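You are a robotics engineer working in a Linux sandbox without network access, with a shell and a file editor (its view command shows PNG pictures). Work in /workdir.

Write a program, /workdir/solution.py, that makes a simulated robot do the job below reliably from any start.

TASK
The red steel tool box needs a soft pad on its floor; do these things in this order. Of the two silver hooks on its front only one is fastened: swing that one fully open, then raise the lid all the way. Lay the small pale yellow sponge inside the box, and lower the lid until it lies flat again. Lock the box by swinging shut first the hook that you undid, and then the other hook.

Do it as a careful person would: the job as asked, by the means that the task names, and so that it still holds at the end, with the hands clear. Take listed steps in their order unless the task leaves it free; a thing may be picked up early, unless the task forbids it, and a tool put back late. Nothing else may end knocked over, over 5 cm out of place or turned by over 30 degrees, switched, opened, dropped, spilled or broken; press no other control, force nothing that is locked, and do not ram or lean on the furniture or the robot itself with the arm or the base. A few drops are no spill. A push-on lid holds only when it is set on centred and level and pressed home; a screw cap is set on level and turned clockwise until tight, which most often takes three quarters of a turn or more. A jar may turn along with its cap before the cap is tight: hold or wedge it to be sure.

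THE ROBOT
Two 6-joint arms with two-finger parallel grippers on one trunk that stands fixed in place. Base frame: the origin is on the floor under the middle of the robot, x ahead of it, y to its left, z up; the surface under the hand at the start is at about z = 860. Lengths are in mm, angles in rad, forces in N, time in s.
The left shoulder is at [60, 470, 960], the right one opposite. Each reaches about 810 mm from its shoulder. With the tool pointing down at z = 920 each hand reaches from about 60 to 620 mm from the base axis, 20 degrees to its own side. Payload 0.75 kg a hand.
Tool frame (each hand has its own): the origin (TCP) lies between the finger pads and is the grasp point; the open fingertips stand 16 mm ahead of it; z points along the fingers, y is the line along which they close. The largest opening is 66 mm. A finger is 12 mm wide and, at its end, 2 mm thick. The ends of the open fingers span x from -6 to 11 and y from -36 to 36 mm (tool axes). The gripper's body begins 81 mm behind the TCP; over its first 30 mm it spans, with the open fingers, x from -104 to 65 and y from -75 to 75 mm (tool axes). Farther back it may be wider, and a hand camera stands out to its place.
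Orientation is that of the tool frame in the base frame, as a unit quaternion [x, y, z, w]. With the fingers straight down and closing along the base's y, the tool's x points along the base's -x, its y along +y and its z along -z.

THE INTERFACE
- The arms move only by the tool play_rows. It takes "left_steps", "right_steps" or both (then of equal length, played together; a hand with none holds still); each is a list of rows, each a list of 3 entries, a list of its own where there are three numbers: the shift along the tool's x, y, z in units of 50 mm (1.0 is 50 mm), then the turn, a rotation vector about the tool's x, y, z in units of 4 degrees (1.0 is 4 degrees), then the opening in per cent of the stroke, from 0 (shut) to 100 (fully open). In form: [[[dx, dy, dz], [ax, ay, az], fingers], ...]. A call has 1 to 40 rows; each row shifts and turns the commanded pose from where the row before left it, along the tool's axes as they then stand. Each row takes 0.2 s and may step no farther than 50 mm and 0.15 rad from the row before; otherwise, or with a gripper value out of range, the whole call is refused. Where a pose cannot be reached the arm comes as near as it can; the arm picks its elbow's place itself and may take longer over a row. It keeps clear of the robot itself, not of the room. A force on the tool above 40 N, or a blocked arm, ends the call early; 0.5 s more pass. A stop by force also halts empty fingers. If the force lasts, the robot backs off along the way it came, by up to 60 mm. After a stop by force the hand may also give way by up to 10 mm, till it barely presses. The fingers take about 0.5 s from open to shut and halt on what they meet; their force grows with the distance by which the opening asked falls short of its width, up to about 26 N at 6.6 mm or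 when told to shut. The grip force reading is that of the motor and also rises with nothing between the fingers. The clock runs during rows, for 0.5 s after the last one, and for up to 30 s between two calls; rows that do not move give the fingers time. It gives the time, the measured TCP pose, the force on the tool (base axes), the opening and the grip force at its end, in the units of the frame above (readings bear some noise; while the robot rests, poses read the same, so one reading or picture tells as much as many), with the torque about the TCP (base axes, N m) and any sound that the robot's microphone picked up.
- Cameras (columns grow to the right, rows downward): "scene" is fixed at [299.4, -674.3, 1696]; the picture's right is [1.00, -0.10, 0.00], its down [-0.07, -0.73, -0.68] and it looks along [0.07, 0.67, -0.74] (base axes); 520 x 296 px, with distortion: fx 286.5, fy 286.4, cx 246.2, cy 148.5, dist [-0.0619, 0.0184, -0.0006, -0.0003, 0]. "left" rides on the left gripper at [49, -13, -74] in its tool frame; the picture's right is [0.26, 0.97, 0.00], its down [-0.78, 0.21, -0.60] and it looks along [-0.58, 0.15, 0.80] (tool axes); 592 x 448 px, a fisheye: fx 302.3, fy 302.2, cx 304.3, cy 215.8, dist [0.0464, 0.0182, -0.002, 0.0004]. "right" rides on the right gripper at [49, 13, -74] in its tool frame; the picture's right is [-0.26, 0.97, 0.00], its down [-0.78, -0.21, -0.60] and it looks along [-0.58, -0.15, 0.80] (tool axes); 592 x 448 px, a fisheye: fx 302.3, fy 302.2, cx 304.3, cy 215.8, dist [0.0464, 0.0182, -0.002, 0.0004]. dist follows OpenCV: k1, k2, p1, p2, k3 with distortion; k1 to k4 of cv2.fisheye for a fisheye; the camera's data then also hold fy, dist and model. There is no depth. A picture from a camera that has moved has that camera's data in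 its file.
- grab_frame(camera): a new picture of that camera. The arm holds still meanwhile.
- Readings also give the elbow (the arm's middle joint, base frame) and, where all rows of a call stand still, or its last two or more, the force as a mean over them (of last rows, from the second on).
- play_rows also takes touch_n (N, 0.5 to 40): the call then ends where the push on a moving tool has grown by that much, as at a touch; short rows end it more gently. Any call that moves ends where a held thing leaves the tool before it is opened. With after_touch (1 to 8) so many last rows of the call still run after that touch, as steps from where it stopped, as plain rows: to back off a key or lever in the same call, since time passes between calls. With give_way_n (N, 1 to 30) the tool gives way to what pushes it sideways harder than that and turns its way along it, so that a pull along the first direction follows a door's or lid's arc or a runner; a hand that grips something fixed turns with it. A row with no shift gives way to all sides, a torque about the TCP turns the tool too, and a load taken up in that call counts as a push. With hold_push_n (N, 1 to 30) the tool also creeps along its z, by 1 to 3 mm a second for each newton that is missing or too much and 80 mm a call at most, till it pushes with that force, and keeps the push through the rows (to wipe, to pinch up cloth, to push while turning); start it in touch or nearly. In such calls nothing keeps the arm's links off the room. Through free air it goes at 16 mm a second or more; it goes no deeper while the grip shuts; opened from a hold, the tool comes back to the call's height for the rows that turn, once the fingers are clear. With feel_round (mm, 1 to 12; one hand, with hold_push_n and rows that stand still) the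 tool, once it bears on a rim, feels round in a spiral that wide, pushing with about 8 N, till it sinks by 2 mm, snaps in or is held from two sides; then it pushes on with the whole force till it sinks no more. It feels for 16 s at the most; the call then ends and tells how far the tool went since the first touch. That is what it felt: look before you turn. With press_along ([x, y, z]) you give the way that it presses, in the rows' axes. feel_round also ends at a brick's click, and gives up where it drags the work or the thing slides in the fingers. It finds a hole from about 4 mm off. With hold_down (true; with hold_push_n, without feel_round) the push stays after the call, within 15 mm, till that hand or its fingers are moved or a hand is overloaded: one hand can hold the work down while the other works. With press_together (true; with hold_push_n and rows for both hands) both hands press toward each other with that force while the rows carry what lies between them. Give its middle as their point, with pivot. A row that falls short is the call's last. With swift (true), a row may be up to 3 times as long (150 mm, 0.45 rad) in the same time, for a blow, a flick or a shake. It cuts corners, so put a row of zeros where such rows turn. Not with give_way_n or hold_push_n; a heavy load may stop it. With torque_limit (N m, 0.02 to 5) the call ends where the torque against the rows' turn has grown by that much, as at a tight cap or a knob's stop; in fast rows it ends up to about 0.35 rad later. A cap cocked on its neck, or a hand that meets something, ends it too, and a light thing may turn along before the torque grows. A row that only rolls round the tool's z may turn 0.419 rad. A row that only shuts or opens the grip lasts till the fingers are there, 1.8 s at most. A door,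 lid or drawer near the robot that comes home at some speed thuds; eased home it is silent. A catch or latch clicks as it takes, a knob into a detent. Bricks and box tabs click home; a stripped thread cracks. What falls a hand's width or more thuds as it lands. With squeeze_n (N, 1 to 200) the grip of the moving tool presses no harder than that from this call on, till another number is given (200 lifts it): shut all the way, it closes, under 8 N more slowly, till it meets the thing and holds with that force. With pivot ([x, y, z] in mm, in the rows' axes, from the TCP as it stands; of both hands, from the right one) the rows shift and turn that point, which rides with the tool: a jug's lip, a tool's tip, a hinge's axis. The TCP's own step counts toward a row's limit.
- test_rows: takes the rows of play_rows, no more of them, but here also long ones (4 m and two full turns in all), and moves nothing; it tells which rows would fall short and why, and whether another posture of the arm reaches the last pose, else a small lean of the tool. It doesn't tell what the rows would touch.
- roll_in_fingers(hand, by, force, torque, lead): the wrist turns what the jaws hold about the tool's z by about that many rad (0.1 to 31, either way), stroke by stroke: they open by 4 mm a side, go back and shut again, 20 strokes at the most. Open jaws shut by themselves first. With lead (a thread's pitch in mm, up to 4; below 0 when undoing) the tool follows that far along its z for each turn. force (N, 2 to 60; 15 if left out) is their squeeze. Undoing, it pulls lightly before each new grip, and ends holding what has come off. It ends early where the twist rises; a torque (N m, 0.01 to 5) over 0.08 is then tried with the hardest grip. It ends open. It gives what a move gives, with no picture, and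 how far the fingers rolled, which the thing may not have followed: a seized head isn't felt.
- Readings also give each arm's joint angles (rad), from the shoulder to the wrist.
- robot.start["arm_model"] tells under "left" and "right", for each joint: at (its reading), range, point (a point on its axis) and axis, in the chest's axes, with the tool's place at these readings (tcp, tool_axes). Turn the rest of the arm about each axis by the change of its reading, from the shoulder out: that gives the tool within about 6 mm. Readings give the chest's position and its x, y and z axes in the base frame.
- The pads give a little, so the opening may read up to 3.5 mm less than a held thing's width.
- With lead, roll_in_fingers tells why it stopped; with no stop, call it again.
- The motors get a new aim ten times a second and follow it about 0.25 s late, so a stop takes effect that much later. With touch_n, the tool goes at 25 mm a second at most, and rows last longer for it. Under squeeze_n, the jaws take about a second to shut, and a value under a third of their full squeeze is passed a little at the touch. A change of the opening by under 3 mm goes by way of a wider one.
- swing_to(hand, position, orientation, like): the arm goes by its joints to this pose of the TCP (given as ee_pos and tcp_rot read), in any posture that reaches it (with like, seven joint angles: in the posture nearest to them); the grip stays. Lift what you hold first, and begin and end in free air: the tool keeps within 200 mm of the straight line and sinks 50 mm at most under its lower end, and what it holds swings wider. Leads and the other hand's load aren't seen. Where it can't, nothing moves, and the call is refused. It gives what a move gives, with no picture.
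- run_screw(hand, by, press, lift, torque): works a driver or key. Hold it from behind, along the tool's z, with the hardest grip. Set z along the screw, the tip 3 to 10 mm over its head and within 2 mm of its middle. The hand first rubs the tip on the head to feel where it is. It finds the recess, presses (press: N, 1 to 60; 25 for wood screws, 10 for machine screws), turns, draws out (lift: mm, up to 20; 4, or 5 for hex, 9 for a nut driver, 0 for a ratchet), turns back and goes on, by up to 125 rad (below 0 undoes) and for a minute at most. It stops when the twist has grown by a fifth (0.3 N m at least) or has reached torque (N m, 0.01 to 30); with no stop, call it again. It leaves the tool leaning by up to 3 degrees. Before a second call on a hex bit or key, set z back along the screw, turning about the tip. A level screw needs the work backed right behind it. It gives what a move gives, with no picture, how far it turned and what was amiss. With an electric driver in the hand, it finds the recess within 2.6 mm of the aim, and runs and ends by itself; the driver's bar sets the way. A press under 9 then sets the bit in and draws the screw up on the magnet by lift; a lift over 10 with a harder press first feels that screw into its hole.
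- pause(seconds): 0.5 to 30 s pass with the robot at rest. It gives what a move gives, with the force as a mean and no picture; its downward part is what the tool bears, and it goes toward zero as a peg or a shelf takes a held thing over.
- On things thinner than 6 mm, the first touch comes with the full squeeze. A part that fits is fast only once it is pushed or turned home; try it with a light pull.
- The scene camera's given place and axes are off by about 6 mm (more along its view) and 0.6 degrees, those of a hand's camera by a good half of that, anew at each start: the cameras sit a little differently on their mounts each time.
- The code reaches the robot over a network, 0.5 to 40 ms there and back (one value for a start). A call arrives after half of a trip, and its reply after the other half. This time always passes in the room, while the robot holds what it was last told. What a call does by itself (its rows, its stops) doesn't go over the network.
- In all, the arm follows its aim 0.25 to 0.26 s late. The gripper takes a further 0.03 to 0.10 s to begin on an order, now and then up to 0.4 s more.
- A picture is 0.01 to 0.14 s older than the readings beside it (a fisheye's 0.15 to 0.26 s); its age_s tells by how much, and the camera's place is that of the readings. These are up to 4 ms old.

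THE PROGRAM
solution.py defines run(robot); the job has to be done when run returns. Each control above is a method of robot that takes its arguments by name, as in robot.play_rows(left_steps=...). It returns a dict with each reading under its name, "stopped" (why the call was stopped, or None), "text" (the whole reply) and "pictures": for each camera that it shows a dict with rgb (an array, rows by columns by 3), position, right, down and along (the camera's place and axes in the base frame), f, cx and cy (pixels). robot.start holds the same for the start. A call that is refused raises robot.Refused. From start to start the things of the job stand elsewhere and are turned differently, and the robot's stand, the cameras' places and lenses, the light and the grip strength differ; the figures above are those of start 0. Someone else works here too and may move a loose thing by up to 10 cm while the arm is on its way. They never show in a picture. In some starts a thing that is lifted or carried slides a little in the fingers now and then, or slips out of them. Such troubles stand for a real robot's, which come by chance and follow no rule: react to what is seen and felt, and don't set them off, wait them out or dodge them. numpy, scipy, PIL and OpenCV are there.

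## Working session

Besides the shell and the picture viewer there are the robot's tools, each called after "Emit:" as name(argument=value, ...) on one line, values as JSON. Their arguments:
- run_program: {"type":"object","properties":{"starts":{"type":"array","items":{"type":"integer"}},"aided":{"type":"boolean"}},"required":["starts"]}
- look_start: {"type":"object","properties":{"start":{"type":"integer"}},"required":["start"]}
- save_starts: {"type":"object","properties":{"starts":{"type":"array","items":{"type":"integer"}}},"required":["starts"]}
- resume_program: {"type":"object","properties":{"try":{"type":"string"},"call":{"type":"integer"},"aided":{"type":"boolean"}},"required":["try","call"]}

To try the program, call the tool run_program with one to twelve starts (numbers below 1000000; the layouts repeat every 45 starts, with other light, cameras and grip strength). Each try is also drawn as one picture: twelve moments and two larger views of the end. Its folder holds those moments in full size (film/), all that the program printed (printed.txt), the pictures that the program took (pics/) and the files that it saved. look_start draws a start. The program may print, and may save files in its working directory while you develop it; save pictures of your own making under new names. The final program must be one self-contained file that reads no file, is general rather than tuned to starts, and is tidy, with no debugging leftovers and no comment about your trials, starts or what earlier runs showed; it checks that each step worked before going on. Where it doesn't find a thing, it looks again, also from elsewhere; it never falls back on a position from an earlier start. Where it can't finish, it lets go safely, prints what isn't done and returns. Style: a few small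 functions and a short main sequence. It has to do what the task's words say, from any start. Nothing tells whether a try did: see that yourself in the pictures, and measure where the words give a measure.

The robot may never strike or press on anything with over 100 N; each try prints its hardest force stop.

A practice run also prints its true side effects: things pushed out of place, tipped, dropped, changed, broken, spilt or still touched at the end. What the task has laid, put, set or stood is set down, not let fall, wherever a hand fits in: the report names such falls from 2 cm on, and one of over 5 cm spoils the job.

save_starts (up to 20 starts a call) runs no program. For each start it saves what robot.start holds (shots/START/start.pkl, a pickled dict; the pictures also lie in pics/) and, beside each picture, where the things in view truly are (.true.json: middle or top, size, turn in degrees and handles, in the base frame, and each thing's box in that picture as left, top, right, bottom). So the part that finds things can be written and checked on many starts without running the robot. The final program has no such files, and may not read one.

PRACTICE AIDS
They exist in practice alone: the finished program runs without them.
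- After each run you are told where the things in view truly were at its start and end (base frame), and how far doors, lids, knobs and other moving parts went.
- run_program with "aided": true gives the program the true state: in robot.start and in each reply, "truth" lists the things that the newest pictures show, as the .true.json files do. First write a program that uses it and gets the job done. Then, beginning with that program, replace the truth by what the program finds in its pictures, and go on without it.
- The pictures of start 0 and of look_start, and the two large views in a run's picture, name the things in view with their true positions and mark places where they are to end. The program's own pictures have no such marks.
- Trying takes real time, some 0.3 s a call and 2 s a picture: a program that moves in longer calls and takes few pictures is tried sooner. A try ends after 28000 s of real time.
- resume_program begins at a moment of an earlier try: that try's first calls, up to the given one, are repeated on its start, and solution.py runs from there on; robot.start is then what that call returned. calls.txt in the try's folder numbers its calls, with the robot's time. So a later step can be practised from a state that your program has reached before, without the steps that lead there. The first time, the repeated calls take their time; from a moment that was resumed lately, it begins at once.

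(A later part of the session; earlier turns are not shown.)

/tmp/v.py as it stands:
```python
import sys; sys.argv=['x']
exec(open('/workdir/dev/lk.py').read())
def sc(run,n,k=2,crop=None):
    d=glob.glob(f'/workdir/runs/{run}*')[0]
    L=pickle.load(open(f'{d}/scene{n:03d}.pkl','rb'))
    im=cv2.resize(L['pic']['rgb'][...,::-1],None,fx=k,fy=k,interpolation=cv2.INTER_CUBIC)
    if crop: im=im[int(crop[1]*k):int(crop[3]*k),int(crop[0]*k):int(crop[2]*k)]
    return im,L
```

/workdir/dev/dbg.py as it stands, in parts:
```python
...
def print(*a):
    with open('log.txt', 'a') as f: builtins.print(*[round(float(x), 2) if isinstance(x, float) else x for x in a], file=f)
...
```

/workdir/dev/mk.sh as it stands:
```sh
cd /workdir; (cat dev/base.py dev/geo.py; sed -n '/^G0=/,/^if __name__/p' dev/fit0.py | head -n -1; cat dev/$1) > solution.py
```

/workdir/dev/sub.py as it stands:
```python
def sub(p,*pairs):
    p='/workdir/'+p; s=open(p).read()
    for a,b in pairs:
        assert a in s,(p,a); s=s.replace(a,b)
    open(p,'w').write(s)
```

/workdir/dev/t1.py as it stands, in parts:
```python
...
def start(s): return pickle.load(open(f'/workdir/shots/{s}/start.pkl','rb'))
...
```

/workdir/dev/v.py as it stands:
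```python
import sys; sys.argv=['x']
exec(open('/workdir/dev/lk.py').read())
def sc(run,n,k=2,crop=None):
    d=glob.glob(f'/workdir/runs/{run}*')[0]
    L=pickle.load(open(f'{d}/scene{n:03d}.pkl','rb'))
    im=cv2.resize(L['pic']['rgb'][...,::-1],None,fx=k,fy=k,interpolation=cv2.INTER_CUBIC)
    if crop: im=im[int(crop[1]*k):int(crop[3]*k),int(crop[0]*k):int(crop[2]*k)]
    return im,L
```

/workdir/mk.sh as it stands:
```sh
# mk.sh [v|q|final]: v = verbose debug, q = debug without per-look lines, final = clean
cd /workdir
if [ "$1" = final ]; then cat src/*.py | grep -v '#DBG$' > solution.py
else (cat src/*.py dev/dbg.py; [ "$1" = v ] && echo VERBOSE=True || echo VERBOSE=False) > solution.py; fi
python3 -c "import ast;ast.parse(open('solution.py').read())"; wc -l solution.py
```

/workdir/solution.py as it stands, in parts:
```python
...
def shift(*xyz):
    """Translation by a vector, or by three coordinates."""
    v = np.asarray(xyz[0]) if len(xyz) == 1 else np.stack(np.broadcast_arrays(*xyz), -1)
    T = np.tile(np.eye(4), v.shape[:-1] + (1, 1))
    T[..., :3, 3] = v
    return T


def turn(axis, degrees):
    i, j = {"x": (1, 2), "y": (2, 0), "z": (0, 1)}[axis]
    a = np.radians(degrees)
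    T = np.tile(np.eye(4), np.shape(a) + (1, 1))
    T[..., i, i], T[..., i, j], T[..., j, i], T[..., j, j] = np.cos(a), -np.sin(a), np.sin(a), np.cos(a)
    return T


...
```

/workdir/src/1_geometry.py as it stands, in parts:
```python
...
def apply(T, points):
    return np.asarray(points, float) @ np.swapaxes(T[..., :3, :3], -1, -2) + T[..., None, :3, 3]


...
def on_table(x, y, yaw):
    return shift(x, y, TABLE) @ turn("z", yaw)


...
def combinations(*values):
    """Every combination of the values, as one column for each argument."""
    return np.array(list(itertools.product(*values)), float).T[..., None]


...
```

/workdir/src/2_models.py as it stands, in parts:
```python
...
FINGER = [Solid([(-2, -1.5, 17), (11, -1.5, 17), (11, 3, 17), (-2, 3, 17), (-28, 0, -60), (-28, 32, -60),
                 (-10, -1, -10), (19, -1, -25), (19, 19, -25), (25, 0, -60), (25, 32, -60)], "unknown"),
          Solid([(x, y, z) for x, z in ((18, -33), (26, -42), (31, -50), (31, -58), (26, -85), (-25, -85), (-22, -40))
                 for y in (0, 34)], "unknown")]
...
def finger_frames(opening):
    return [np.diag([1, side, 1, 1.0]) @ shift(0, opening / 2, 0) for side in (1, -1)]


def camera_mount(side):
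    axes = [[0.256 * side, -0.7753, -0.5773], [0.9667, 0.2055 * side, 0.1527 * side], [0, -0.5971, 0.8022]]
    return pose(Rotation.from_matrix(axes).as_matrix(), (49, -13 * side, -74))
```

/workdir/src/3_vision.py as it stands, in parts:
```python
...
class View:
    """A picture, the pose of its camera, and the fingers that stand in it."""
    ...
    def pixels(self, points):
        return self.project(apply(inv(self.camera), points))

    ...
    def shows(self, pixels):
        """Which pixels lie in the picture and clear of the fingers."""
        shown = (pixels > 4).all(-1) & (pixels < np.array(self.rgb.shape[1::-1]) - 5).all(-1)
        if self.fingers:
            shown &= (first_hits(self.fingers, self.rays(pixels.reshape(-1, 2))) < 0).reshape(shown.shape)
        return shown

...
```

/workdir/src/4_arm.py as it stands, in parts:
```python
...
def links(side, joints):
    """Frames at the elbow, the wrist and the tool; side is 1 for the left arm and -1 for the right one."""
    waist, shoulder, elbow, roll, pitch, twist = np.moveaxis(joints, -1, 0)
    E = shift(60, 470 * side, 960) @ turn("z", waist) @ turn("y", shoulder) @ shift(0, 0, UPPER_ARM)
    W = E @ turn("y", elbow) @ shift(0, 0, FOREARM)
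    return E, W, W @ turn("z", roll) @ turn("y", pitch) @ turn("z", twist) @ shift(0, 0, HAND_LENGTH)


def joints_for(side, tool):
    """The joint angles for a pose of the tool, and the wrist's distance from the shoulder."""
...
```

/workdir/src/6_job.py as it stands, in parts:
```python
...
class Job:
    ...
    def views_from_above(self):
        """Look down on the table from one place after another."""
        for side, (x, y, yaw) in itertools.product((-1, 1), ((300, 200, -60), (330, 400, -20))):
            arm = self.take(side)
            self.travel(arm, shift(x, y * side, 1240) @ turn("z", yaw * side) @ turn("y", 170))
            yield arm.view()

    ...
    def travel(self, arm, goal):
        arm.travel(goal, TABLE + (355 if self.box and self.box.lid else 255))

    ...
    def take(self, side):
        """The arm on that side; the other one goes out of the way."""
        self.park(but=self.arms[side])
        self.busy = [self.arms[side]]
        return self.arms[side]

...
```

View /tmp/a.png

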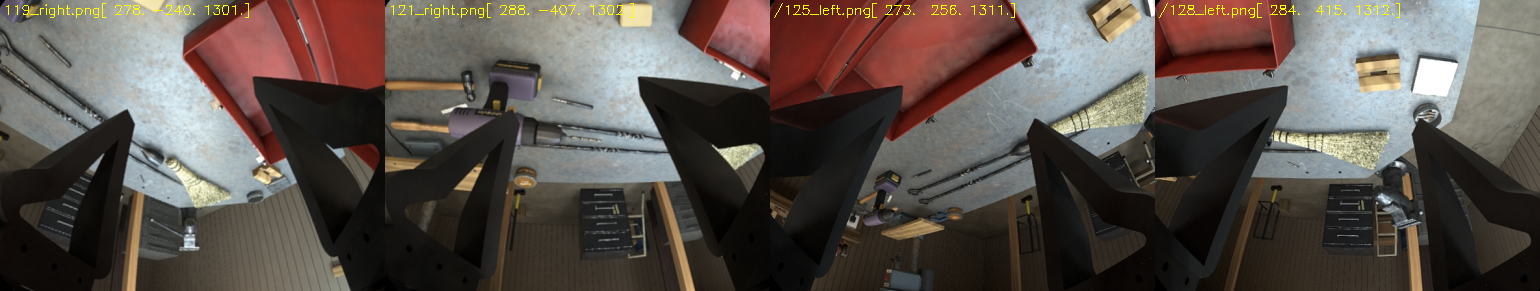

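```bash
cd /workdir; cat > /tmp/w.py <<'E'
exec(open('/workdir/dev/v.py').read())
S=start(0)
G=combinations(range(220,601,20),range(-560,561,20),[880])[...,0].T
def cover(side,T,P):
    m=camera_mount(side); v=views[side]; v.camera=T@m
    ok=np.ones(len(P),bool)
    for d in ((30,0,0),(-30,0,0),(0,30,0),(0,-30,0)): ok&=v.shows(v.pixels(P+d))
    return ok&(norm(P-v.camera[:3,3],axis=1)<700)
views={s:View(S['pictures'][n],None,[(so,inv(camera_mount(s))@T) for T in finger_frames(66) for so in FINGER]) for s,n in ((1,'left'),(-1,'right'))}
boxes=[on_table(x,y,90) for x in (295,365) for y in (-90,30,150,300)]
F=combinations(range(-160,161,40),range(-60,61,30),[20])[...,0].T
def floor(side,T):
    out=[]
    for b in boxes:
        P=apply(b,F); eye=apply(inv(b),[(T@camera_mount(side))[:3,3]])[0]
        top=F+(eye-F)*100/(eye[2]-20); free=(abs(top[:,0])<196)&(abs(top[:,1])<96)
        out.append(cover(side,T,P)&free)
    return np.concatenate(out)
C={}
for waist in (-90,-75,-60,-40,-20,0):
  for tw in (-90,-60,-30,0,30,60,90):
    Ts={s:links(s,np.array([waist*s,5,48,0,120,tw*s]))[2] for s in (1,-1)}
    C[waist,tw]=(cover(1,Ts[1],G)|cover(-1,Ts[-1],G),floor(1,Ts[1])|floor(-1,Ts[-1]))
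print(Ts[1][:3,3],joints_for(1,Ts[1]))
for n in (2,3):
  r=sorted(((np.any([C[k][0] for k in ks],0).mean(),np.any([C[k][1] for k in ks],0).mean(),ks) for ks in itertools.combinations(C,n)),key=lambda t:-t[0]-t[1])
  for t in r[:4]: print(round(t[0],2),round(t[1],2),t[2])
E
python3 /tmp/w.py
```

```text
[ 350.59  470.   1247.07] (array([  0.,   5.,  48.,   0., 120.,  90.]), np.float64(553.5223947512014))
0.99 0.99 ((-60, -60), (-60, -30))
0.98 1.0 ((-60, -90), (-60, -60))
0.98 1.0 ((-60, -30), (-20, 0))
0.98 1.0 ((-60, -30), (-60, 0))
1.0 1.0 ((-75, -90), (-40, -60), (-40, -30))
1.0 1.0 ((-75, -60), (-60, -60), (-40, 0))
1.0 1.0 ((-75, -60), (-40, -30), (-40, 0))
1.0 1.0 ((-75, -30), (-40, -60), (-40, -30))
```

```bash
cd /workdir; python3 - <<'E'
exec(open('dev/sub.py').read())
sub('src/6_job.py',('''        for side, (x, y, yaw) in itertools.product((-1, 1), ((300, 200, -60), (330, 400, -20))):
            arm = self.take(side)
            self.travel(arm, shift(x, y * side, 1240) @ turn("z", yaw * side) @ turn("y", 170))
''','''        for side, twist in itertools.product((-1, 1), (-25, -75)):
            arm = self.take(side)
            self.travel(arm, links(side, np.array([-60 * side, 5, 48, 0, 120, twist * side]))[2])
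'''))
E
for f in src/*.py; do grep -v '#DBG$' $f | awk -v f=$f 'length>120{print f": "length": "$0}'; done; bash mk.sh final; python3 -m pyflakes solution.py 2>&1 | head; python3 - <<'E'
import ast,re
s=open('/workdir/solution.py').read(); t=ast.parse(s)
names=[n.name for n in ast.walk(t) if isinstance(n,(ast.FunctionDef,ast.ClassDef))]+[x.id for n in t.body if isinstance(n,ast.Assign) for g in n.targets for x in ast.walk(g) if isinstance(x,ast.Name)]+[a.asname or a.name for n in t.body if isinstance(n,(ast.Import,ast.ImportFrom)) for a in n.names]
print('unused',[n for n in names if len(re.findall(r'\b'+n+r'\b',s))<2])
print(sorted([(n.end_lineno-n.lineno+1,n.name) for n in ast.walk(t) if isinstance(n,ast.FunctionDef)])[-6:])
E
```

```text
src/2_models.py: 122: HOOK = [block((5.6, 13), (-109, -103.2), (0, 67.4), "unknown"), block((-12, 13), (-109, -103.2), (60.6, 68.4), "unknown"),
src/3_vision.py: 130:             yield cv2.convexHull(np.concatenate([pixels + d for d in np.float32([[.5, 0], [-.5, 0], [0, .5], [0, -.5]])])), pixels
src/4_arm.py: 122:                 self.note(self.robot.swing_to(hand=self.name, position=self.aim[:3, 3].tolist(), orientation=orientation))
src/4_arm.py: 125:         """Go to a pose by the joints, above a height: a long arm draws its shoulder back, a folded one lifts straight up."""
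src/5_plans.py: 121:     dislike = (roll / 120) ** 2 + ((shut - opened) / 100) ** 2 + ((opened - 20) / 100) ** 2 + ((outward - 40) / 150) ** 2
1107 solution.py
python3.13: No module named pyflakes
unused ['run']
[(20, 'edges'), (20, 'hook_plan'), (20, 'lay_sponge'), (21, 'survey'), (25, 'fit_edges'), (28, 'fit_box')]
```

```bash
cd /workdir && cat mk.sh && awk 'length>120{print FILENAME": "FNR": "length}' src/*.py solution.py && wc -l src/*.py solution.py
```

```text
# mk.sh [v|q|final]: v = verbose debug, q = debug without per-look lines, final = clean
cd /workdir
if [ "$1" = final ]; then cat src/*.py | grep -v '#DBG$' > solution.py
else (cat src/*.py dev/dbg.py; [ "$1" = v ] && echo VERBOSE=True || echo VERBOSE=False) > solution.py; fi
python3 -c "import ast;ast.parse(open('solution.py').read())"; wc -l solution.py
src/2_models.py: 7: 122
src/3_vision.py: 158: 130
src/3_vision.py: 203: 180
src/4_arm.py: 107: 122
src/4_arm.py: 148: 125
src/5_plans.py: 36: 121
src/6_job.py: 111: 167
src/6_job.py: 200: 129
solution.py: 140: 122
solution.py: 361: 130
solution.py: 579: 122
solution.py: 618: 125
solution.py: 671: 121
   133 src/1_geometry.py
    70 src/2_models.py
   271 src/3_vision.py
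   165 src/4_arm.py
   144 src/5_plans.py
   349 src/6_job.py
  1107 solution.py
  2239 total
```

```bash
cd /workdir && sed -n 1,420p solution.py
```

```text
"""Unhook and open the red tool box, lay the sponge inside, close the box and hook it again.

Every contact is aimed by fitting a model of the box to a hand camera's picture. Where a part of the
box is out of the arms' reach, the box is slid closer by its handle and put back at the end.
Lengths are in mm and angles in degrees; poses are 4x4 matrices, or arrays of them.
"""
import itertools
from collections import namedtuple
from contextlib import suppress

import cv2
import numpy as np
from numpy.linalg import inv, norm
from scipy.ndimage import map_coordinates
from scipy.optimize import least_squares, minimize
from scipy.spatial import ConvexHull
from scipy.spatial.distance import cdist
from scipy.spatial.transform import Rotation

TABLE = 860


class Trouble(Exception):
    """A step did not have the effect that it should have."""


# ---------------------------------------------------------------- geometry

def shift(*xyz):
    """Translation by a vector, or by three coordinates."""
    v = np.asarray(xyz[0]) if len(xyz) == 1 else np.stack(np.broadcast_arrays(*xyz), -1)
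    T = np.tile(np.eye(4), v.shape[:-1] + (1, 1))
    T[..., :3, 3] = v
    return T


def turn(axis, degrees):
    i, j = {"x": (1, 2), "y": (2, 0), "z": (0, 1)}[axis]
    a = np.radians(degrees)
    T = np.tile(np.eye(4), np.shape(a) + (1, 1))
    T[..., i, i], T[..., i, j], T[..., j, i], T[..., j, j] = np.cos(a), -np.sin(a), np.sin(a), np.cos(a)
    return T


def pose(rotation, position=(0, 0, 0)):
    T = shift(position)
    T[..., :3, :3] = rotation
    return T


def spin(degrees):
    """Rotation matrix of a rotation vector."""
    return Rotation.from_rotvec(degrees, degrees=True).as_matrix()


def spin_of(T):
    return Rotation.from_matrix(T[..., :3, :3]).as_rotvec(degrees=True)


def apply(T, points):
    return np.asarray(points, float) @ np.swapaxes(T[..., :3, :3], -1, -2) + T[..., None, :3, 3]


def unit(v):
    return v / (norm(v, axis=-1, keepdims=True) + 1e-12)


def angle(y, x):
    return np.degrees(np.arctan2(y, x))


def on_table(x, y, yaw):
    return shift(x, y, TABLE) @ turn("z", yaw)


def flat(T):
    """The x, y and yaw of a pose."""
    return np.array([T[0, 3], T[1, 3], angle(T[1, 0], T[0, 0])])


def combinations(*values):
    """Every combination of the values, as one column for each argument."""
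    return np.array(list(itertools.product(*values)), float).T[..., None]


class Solid:
    """A convex solid, with the colour that it has in pictures."""

    def __init__(self, points, colour=None):
        hull = ConvexHull(points)
        self.points, self.colour = hull.points[hull.vertices], colour
        self.planes = np.unique(hull.equations.round(5), axis=0)

    def gap(self, points):
        return (points @ self.planes[:, :3].T + self.planes[:, 3]).max(-1)

    def ray_lengths(self, eye, rays):
        slopes = rays @ self.planes[:, :3].T
        lengths = -(self.planes[:, :3] @ eye + self.planes[:, 3]) / np.where(abs(slopes) < 1e-9, 1e-9, slopes)
        entry = np.where(slopes < 0, lengths, 0).max(1)
        return np.where(entry < np.where(slopes >= 0, lengths, np.inf).min(1), entry, np.inf)

    def outline(self, eye, spacing):
        """Points along the outline as seen from the eye, and the outline's direction there."""
        gaps = self.planes[:, :3] @ eye + self.planes[:, 3]
        if gaps.max() < 1:
            return np.zeros((0, 3)), np.zeros((0, 3))
        ahead, sights = -self.planes[gaps.argmax(), :3], self.points - eye
        ring = self.points[ConvexHull(sights @ across(ahead).T / (sights @ ahead)[:, None]).vertices]
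        sides = np.roll(ring, -1, 0) - ring
        counts = (norm(sides, axis=1) / spacing + 0.7).astype(int)
        side = np.repeat(np.arange(len(ring)), counts)
        along = np.concatenate([(np.arange(n) + 0.5) / max(n, 1) for n in counts])
        return ring[side] + sides[side] * along[:, None], unit(sides[side])


def across(direction):
    first = unit(np.cross(direction, [0.3, 0.5, 0.8]))
    return np.array([first, np.cross(unit(direction), first)])


def block(x, y, z, colour=None, rounding=0):
    signs = np.array(list(itertools.product((-1, 1), repeat=3)))
    corners = np.array(list(itertools.product(x, y, z))) - rounding * signs
    return Solid(np.concatenate([corners + rounding * signs * unit(d) for d in signs[1:] + 1]), colour)


def rod(start, end, radius, colour):
    t = np.arange(12) * np.pi / 6
    ring = radius * np.column_stack([np.cos(t), np.sin(t)]) @ across(np.subtract(end, start))
    return Solid(np.concatenate([ring + start, ring + end]), colour)


# ---------------------------------------------------------------- the things
# Box frame: origin under the middle of the box, x from its left hook to its right one, y to its back.

LID_OPEN, HOOK_OPEN, BOX_GYRATION = 105, 60, 110
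HOOK_X, HOOK_Z, PIN_Y, PIN_Z, HANDLE_Z = (-120, 120), 85, -114.3, 140.8, 200.5
DISC = rod((0, -109, 0), (0, -103.2, 0), 12, "metal")
HOOK = [block((5.6, 13), (-109, -103.2), (0, 67.4), "unknown"), block((-12, 13), (-109, -103.2), (60.6, 68.4), "unknown"),
        block((7.5, 11), (-125, -109), (44, 63), "unknown")]
SHELL = block((-200, 200), (-100, 100), (0, 167), "red", 6)
BODY = block((-200, 200), (-100, 100), (0, 122), "red", 6)
LID = block((-200, 200), (-100, 100), (118, 167), "red", 6)
LID_FITTINGS = ([rod((-48, 0, HANDLE_Z), (48, 0, HANDLE_Z), 4.3, "chrome")]
                + [block((x - 13, x + 13), (-9, 9), (167, 209), "unknown") for x in (-60, 60)]
                + [rod((x, -115.2, PIN_Z), (x, -113.4, PIN_Z), 5.9, "metal") for x in HOOK_X]
                + [rod((x, -114, PIN_Z), (x, -100, PIN_Z), 3.3, "metal") for x in HOOK_X])
SPONGE = block((-32.5, 32.5), (-22.5, 22.5), (0, 28), "yellow", 5)


def lid_frame(degrees):
    return shift(0, 102, 120) @ turn("x", -np.asarray(degrees)) @ shift(0, -102, -120)


def hook_frame(index, degrees):
    return shift(HOOK_X[index], 0, HOOK_Z) @ turn("y", degrees)


class Box:
    """What is known of the box; a hook whose angle is not known has None."""

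    def __init__(self, place, lid, hooks):
        self.pose, self.lid, self.hooks = place, lid, hooks

    def parts(self):
        lid = lid_frame(self.lid)
        parts = [(BODY, np.eye(4)), (LID, lid)] if self.lid else [(SHELL, lid)]
        parts += [(solid, lid) for solid in LID_FITTINGS]
        for index, degrees in enumerate(self.hooks):
            solids = [DISC] if degrees is None else [DISC] + HOOK
            parts += [(solid, hook_frame(index, degrees or 0)) for solid in solids]
        return parts


# ---------------------------------------------------------------- the hand, in the tool frame

STROKE = 66
FINGER = [Solid([(-2, -1.5, 17), (11, -1.5, 17), (11, 3, 17), (-2, 3, 17), (-28, 0, -60), (-28, 32, -60),
                 (-10, -1, -10), (19, -1, -25), (19, 19, -25), (25, 0, -60), (25, 32, -60)], "unknown"),
          Solid([(x, y, z) for x, z in ((18, -33), (26, -42), (31, -50), (31, -58), (26, -85), (-25, -85), (-22, -40))
                 for y in (0, 34)], "unknown")]
FINGER_EDGES = [((-0.57, -0.33, 15.15), (-17.52, 4.1, -35), 14), ((1.4, -0.33, 15.15), (5.3, -0.33, 15.15), 4),
                ((9.53, 1.3, 14), (16.75, 15.1, -20), 14)]
FINGERTIP_SKIN = np.array(  # of the shut fingers, from the middle of their end, with a margin
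    [(u * (7 + 0.27 * d) - 0.06 * d, v * (2.8 + 0.39 * d), -d)
     for d in range(22) for u in (-1, 0, 1) for v in (-1, 0, 1) if u or v])
HAND_BALLS = np.array(  # x, y, z, radius: the finger roots, the rail, the two cameras and the wrist
    [(x, y, -50, 4) for x in (-14, 18) for y in (-18, 18)] + [(x, y, -22, 0) for x in (-9, 13) for y in (-12, 12)]
    + [(x, y, -95, 15) for x in (-15, 10) for y in np.linspace(-62, 62, 6)]
    + [(52, -13, -80, 14), (52, 13, -80, 14), (-88, 0, -120, 28), (-50, 0, -120, 18)]
    + [(-5, 0, z, 36) for z in (-140, -170, -200)], float)


def finger_frames(opening):
    return [np.diag([1, side, 1, 1.0]) @ shift(0, opening / 2, 0) for side in (1, -1)]


def camera_mount(side):
    axes = [[0.256 * side, -0.7753, -0.5773], [0.9667, 0.2055 * side, 0.1527 * side], [0, -0.5971, 0.8022]]
    return pose(Rotation.from_matrix(axes).as_matrix(), (49, -13 * side, -74))


# ---------------------------------------------------------------- pictures

class View:
    """A picture, the pose of its camera, and the fingers that stand in it."""

    def __init__(self, picture, camera=None, fingers=()):
        self.picture, self.fingers = picture, list(fingers)
        axes = np.column_stack([picture["right"], picture["down"], picture["along"]])
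        self.camera = pose(Rotation.from_matrix(axes).as_matrix(), picture["position"]) if camera is None else camera
        self.fisheye = picture["model"] == "fisheye"
        self.lens = [*picture["dist"][:4 if self.fisheye else 2][::-1], 1]
        self.focal, self.centre = [picture["f"], picture["fy"]], [picture["cx"], picture["cy"]]
        self.rgb = cv2.GaussianBlur(picture["rgb"].astype(np.float32), (0, 0), 0.6)
        red, green, blue = cv2.split(self.rgb)
        self.redness = (red - green - abs(green - blue)) / (red + 20)
        self.yellowness = (green - blue - 0.5 * abs(red - green)) / (green + 20)

    def project(self, points):
        """Pixels of points that are given in the camera's frame."""
        radius = norm(points[..., :2], axis=-1, keepdims=True) + 1e-9
        t = np.arctan2(radius, points[..., 2:])
        t = t if self.fisheye else np.tan(np.minimum(t, 1))
        return points[..., :2] / radius * t * np.polyval(self.lens, t * t) * self.focal + self.centre

    def rays(self, pixels):
        xy = (pixels - self.centre) / self.focal
        radius = t = norm(xy, axis=-1, keepdims=True) + 1e-9
        for _ in range(6):
            t = radius / np.polyval(self.lens, t * t)
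        t = t if self.fisheye else np.arctan(t)
        return np.concatenate([xy / radius * np.sin(t), np.cos(t)], -1)

    def pixels(self, points):
        return self.project(apply(inv(self.camera), points))

    def on_plane(self, pixels, height):
        rays = self.rays(pixels) @ self.camera[:3, :3].T
        return self.camera[:3, 3] + rays * (height - self.camera[2, 3]) / np.minimum(rays[..., 2:], -1e-3)

    def shows(self, pixels):
        """Which pixels lie in the picture and clear of the fingers."""
        shown = (pixels > 4).all(-1) & (pixels < np.array(self.rgb.shape[1::-1]) - 5).all(-1)
        if self.fingers:
            shown &= (first_hits(self.fingers, self.rays(pixels.reshape(-1, 2))) < 0).reshape(shown.shape)
        return shown

    def normals(self, points, directions):
        tangents = unit(self.project(points + 0.1 * directions) - self.project(points))
        return tangents[:, ::-1] * [1, -1]


def sample(image, pixels):
    return map_coordinates(image, [pixels[..., 1], pixels[..., 0]], order=1, mode="nearest")


def first_hits(parts, rays):
    """For each ray from the camera, the index of the part that it meets first, or -1."""
    lengths = np.array([solid.ray_lengths(inv(T)[:3, 3], rays @ T[:3, :3]) for solid, T in parts])
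    return np.where(np.isfinite(lengths.min(0)), lengths.argmin(0), -1)


def find_steps(image, fine_image, pixels, normals, reach):
    """Where the image drops along each normal, and by how much; the fine image places the drop exactly."""
    offsets = np.arange(-reach - 2, reach + 2.1, 0.5)
    line = pixels[:, None] + offsets[:, None] * normals[:, None]
    coarse, fine, offsets = sample(image, line), sample(fine_image, line), offsets[3:-3]
    drops, slopes = coarse[:, :-6] - coarse[:, 6:], fine[:, 2:-4] - fine[:, 4:-2]
    best = np.argmax(np.minimum(drops, 0.3) * (1 - 0.5 * (offsets / reach) ** 2) + 0.2 * drops, 1)
    near = np.clip(best[:, None] + np.arange(-4, 5), 0, len(offsets) - 1)
    weights = np.maximum(np.take_along_axis(slopes, near, 1), 1e-3) ** 2
    found = pixels + normals * np.average(offsets[near], 1, weights)[:, None]
    return found, drops[np.arange(len(best)), best]


def fit_edges(view, edges, images, least_step, frame, spread, reaches):
    """The motion that lays a model's edges on the picture's, and which edges then agree.

    The spread tells how far the model is likely to be shifted along the frame's axes and turned about them.
    """
    def motion(x):
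        return frame @ pose(spin(x[3:]), x[:3]) @ inv(frame)

    def misses(x):
        return ((view.project(apply(motion(x), points)) - found) * normals).sum(1)

    x, stiffness, agree = np.zeros(6), np.array(spread) ** -2.0, np.zeros(0, bool)
    for reach in reaches:
        points, normals = edges(motion(x), reach)
        if len(points) < 10:
            continue
        found, steps = find_steps(*images, view.project(points), normals, reach)
        points, scale = apply(inv(motion(x)), points), max(reach / 4, 0.8)
        for _ in range(4):
            miss = misses(x)
            slopes = np.array([misses(x + 0.01 * e) - miss for e in np.eye(6)]) / 0.01
            weighted = slopes * (steps > least_step) / (2 * scale + 2 * miss ** 2 / scale)
            x = x - np.linalg.solve(weighted @ slopes.T + np.diag(stiffness), weighted @ miss + stiffness * x)
        agree = (steps > least_step) & (abs(misses(x)) < 1.5)
    return motion(x), agree


def fit_mount(view, mount):
    """The true place of a hand camera, from the edges of the open fingers in its picture."""
    def edges(motion, _):
        points, normals = [], []
        for frame, (start, end, count) in itertools.product(finger_frames(STROKE), FINGER_EDGES):
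            T, line = motion @ inv(mount) @ frame, np.linspace(start, end, count + 1)[1:]
            inner = np.column_stack([np.full(count, 3), np.ones(count), np.minimum(line[:, 2] - 3, 12)])
            line, inner = apply(T, line), apply(T, inner)
            normal = view.normals(line, unit(line[-1] - line[0]))
            outward = ((view.project(line) - view.project(inner)) * normal).sum(1, keepdims=True)
            points, normals = points + [line], normals + [normal * np.sign(outward)]
        return np.concatenate(points), np.concatenate(normals)

    grey = view.rgb.mean(2)
    motion, agree = fit_edges(view, edges, (-0.3 * np.log(grey + 25), -grey), 0.09,
                              np.eye(4), (3, 3, 3, 0.2, 0.2, 0.2), (25, 15, 8, 5, 3, 3))
    return mount @ inv(motion) if agree.mean() > 0.5 else mount


def fit_box(view, box, frame, spread, reaches):
    """The pose of the box near the one expected, and which of its visible edges agree with the picture."""
    expected = inv(view.camera) @ box.pose

    def edges(motion, reach):
        parts = [(solid, motion @ expected @ T) for solid, T in box.parts()]
        outlines = [(i, T, *solid.outline(inv(T)[:3, 3], 6 if solid.colour == "red" else 2))
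                    for i, (solid, T) in enumerate(parts) if solid.colour != "unknown"]
        owners = np.concatenate([np.full(len(p), i) for i, _, p, _ in outlines])
        points = np.concatenate([apply(T, p) for _, T, p, _ in outlines])
        normals = view.normals(points, np.concatenate([d @ T[:3, :3].T for _, T, _, d in outlines]))
        pixels, scene = view.project(points), parts + view.fingers
        colours = np.array([solid.colour for solid, _ in scene] + ["none"])
        inner, rim, beside, outer = [first_hits(scene, view.rays(pixels + d * normals)) for d in (-2, -0.3, 0.3, 2)]
        red = colours[owners] == "red"
        backdrop = np.where(red, "none", "red")
        clean = ((rim == owners) & (colours[inner] == colours[owners]) & (colours[beside] == backdrop)
                 & (colours[outer] == backdrop) & view.shows(pixels))
        handle = colours[owners] == "chrome"
        near_handle = (cdist(pixels, pixels[handle & (rim == owners)]) < min(reach, 20)).any(1)
        upward = (motion @ expected @ lid_frame(box.lid))[:3, 2]
        mirrors_lid = handle & (unit(view.rays(pixels + normals) - view.rays(pixels)) @ upward < -0.2)
        clean &= np.where(red, ~near_handle, ~mirrors_lid & (reach < 10))
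        return points[clean], (normals * np.where(red, 1, -1)[:, None])[clean]

    images = np.minimum(view.redness, 0.27), view.rgb[..., 0] - view.rgb[..., 1]
    motion, agree = fit_edges(view, edges, images, 0.12, inv(view.camera) @ frame, spread, reaches)
    return view.camera @ motion @ expected, agree


def blobs(mask, least_area):
    """The convex outlines of a mask's patches, the largest first, each with its pixels."""
    count, labels, stats, _ = cv2.connectedComponentsWithStats(
        cv2.morphologyEx(mask.astype(np.uint8), cv2.MORPH_OPEN, np.ones((3, 3), np.uint8)))
    for label in sorted(range(1, count), key=lambda i: -stats[i, cv2.CC_STAT_AREA]):
        if stats[label, cv2.CC_STAT_AREA] >= least_area:
            pixels = np.argwhere(labels == label)[:, ::-1].astype(np.float32)
            yield cv2.convexHull(np.concatenate([pixels + d for d in np.float32([[.5, 0], [-.5, 0], [0, .5], [0, -.5]])])), pixels


def match_outline(view, points, outline, yaws=(0, 60, 120)):
    """The pose, at about the table's height, in which a thing has this outline, and how well it fills it (0 to 1)."""
    def place(x):
        return shift(0, 0, x[3]) @ on_table(*x[:3])

    def fill(x):
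        hull = cv2.convexHull(view.pixels(apply(place(x), points)).astype(np.float32))
        shared = cv2.intersectConvexConvex(hull, outline)[0]
        return shared / (cv2.contourArea(hull) + cv2.contourArea(outline) - shared)

    def search(yaw):
        simplex = [*middle[:2], yaw, 0] + np.diag([0, 15, 15, 15, 10])[:, 1:]
        options = {"initial_simplex": simplex, "xatol": 0.5, "fatol": 0.01}
        return minimize(lambda x: (x[3] / 80) ** 2 - fill(x), simplex[0], method="Nelder-Mead", options=options).x

    middle = view.on_plane((outline.min(0) + outline.max(0)) / 2, TABLE + points[:, 2].mean())[0]
    best = max(map(search, yaws), key=fill)
    return place(best), fill(best)


def find_box(view, lid, yaws):
    """A rough pose of the box with its lid at this angle, and how sure that is."""
    points = np.concatenate([BODY.points, apply(lid_frame(lid), LID.points)])
    patches = list(blobs(view.redness > 0.2, 60))
    outlines = [cv2.convexHull(np.concatenate([p[0] for p in patches[:n]])) for n in (1, 2)[:len(patches)]]
    return max((match_outline(view, points, o, yaws) for o in outlines), key=lambda m: m[1], default=(None, 0))


def find_sponge(views):
    """The pose of the patch that is most like the sponge, or None if none is like it."""
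    matches = [(None, 0.62)]
    for view, least in itertools.product(views, (0.09, 0.13)):
        for outline, pixels in blobs(view.yellowness > least, 30):
            middle = view.on_plane(pixels.mean(0), TABLE + 14)
            distance = norm(middle - view.camera[:3, 3])
            size = np.sqrt(len(pixels)) * distance / view.focal[0]
            if 35 < size < 90 and norm(middle[:2]) < 800 and view.shows(outline[:, 0]).all():
                place, fill = match_outline(view, SPONGE.points, outline)
                shades = sample(view.rgb[..., 1], pixels)
                pallor = np.percentile(shades, 40) / np.percentile(view.rgb[..., 1], 80)
                solidity = len(pixels) / cv2.contourArea(outline)
                matches.append((place, fill * solidity * min(pallor / 1.2, 1)))
    return max(matches, key=lambda match: match[1])[0]


def yellow_area(view, box):
    """The area of the box's floor that looks yellow, in square mm."""
    floor = combinations(range(-190, 191, 5), range(-90, 91, 5), [20])[..., 0].T
    pixels = view.pixels(apply(box.pose, floor))
    return 25 * (view.shows(pixels) & (sample(view.yellowness, pixels) > 0.07)).sum()


def metal_share(view, box, points):
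    """For each set of points in the box's frame, the share that does not look red."""
    pixels = view.pixels(apply(box.pose, points))
    shown = view.shows(pixels)
    metal = np.clip((0.3 - sample(view.redness, pixels)) / 0.15, 0, 1)
```

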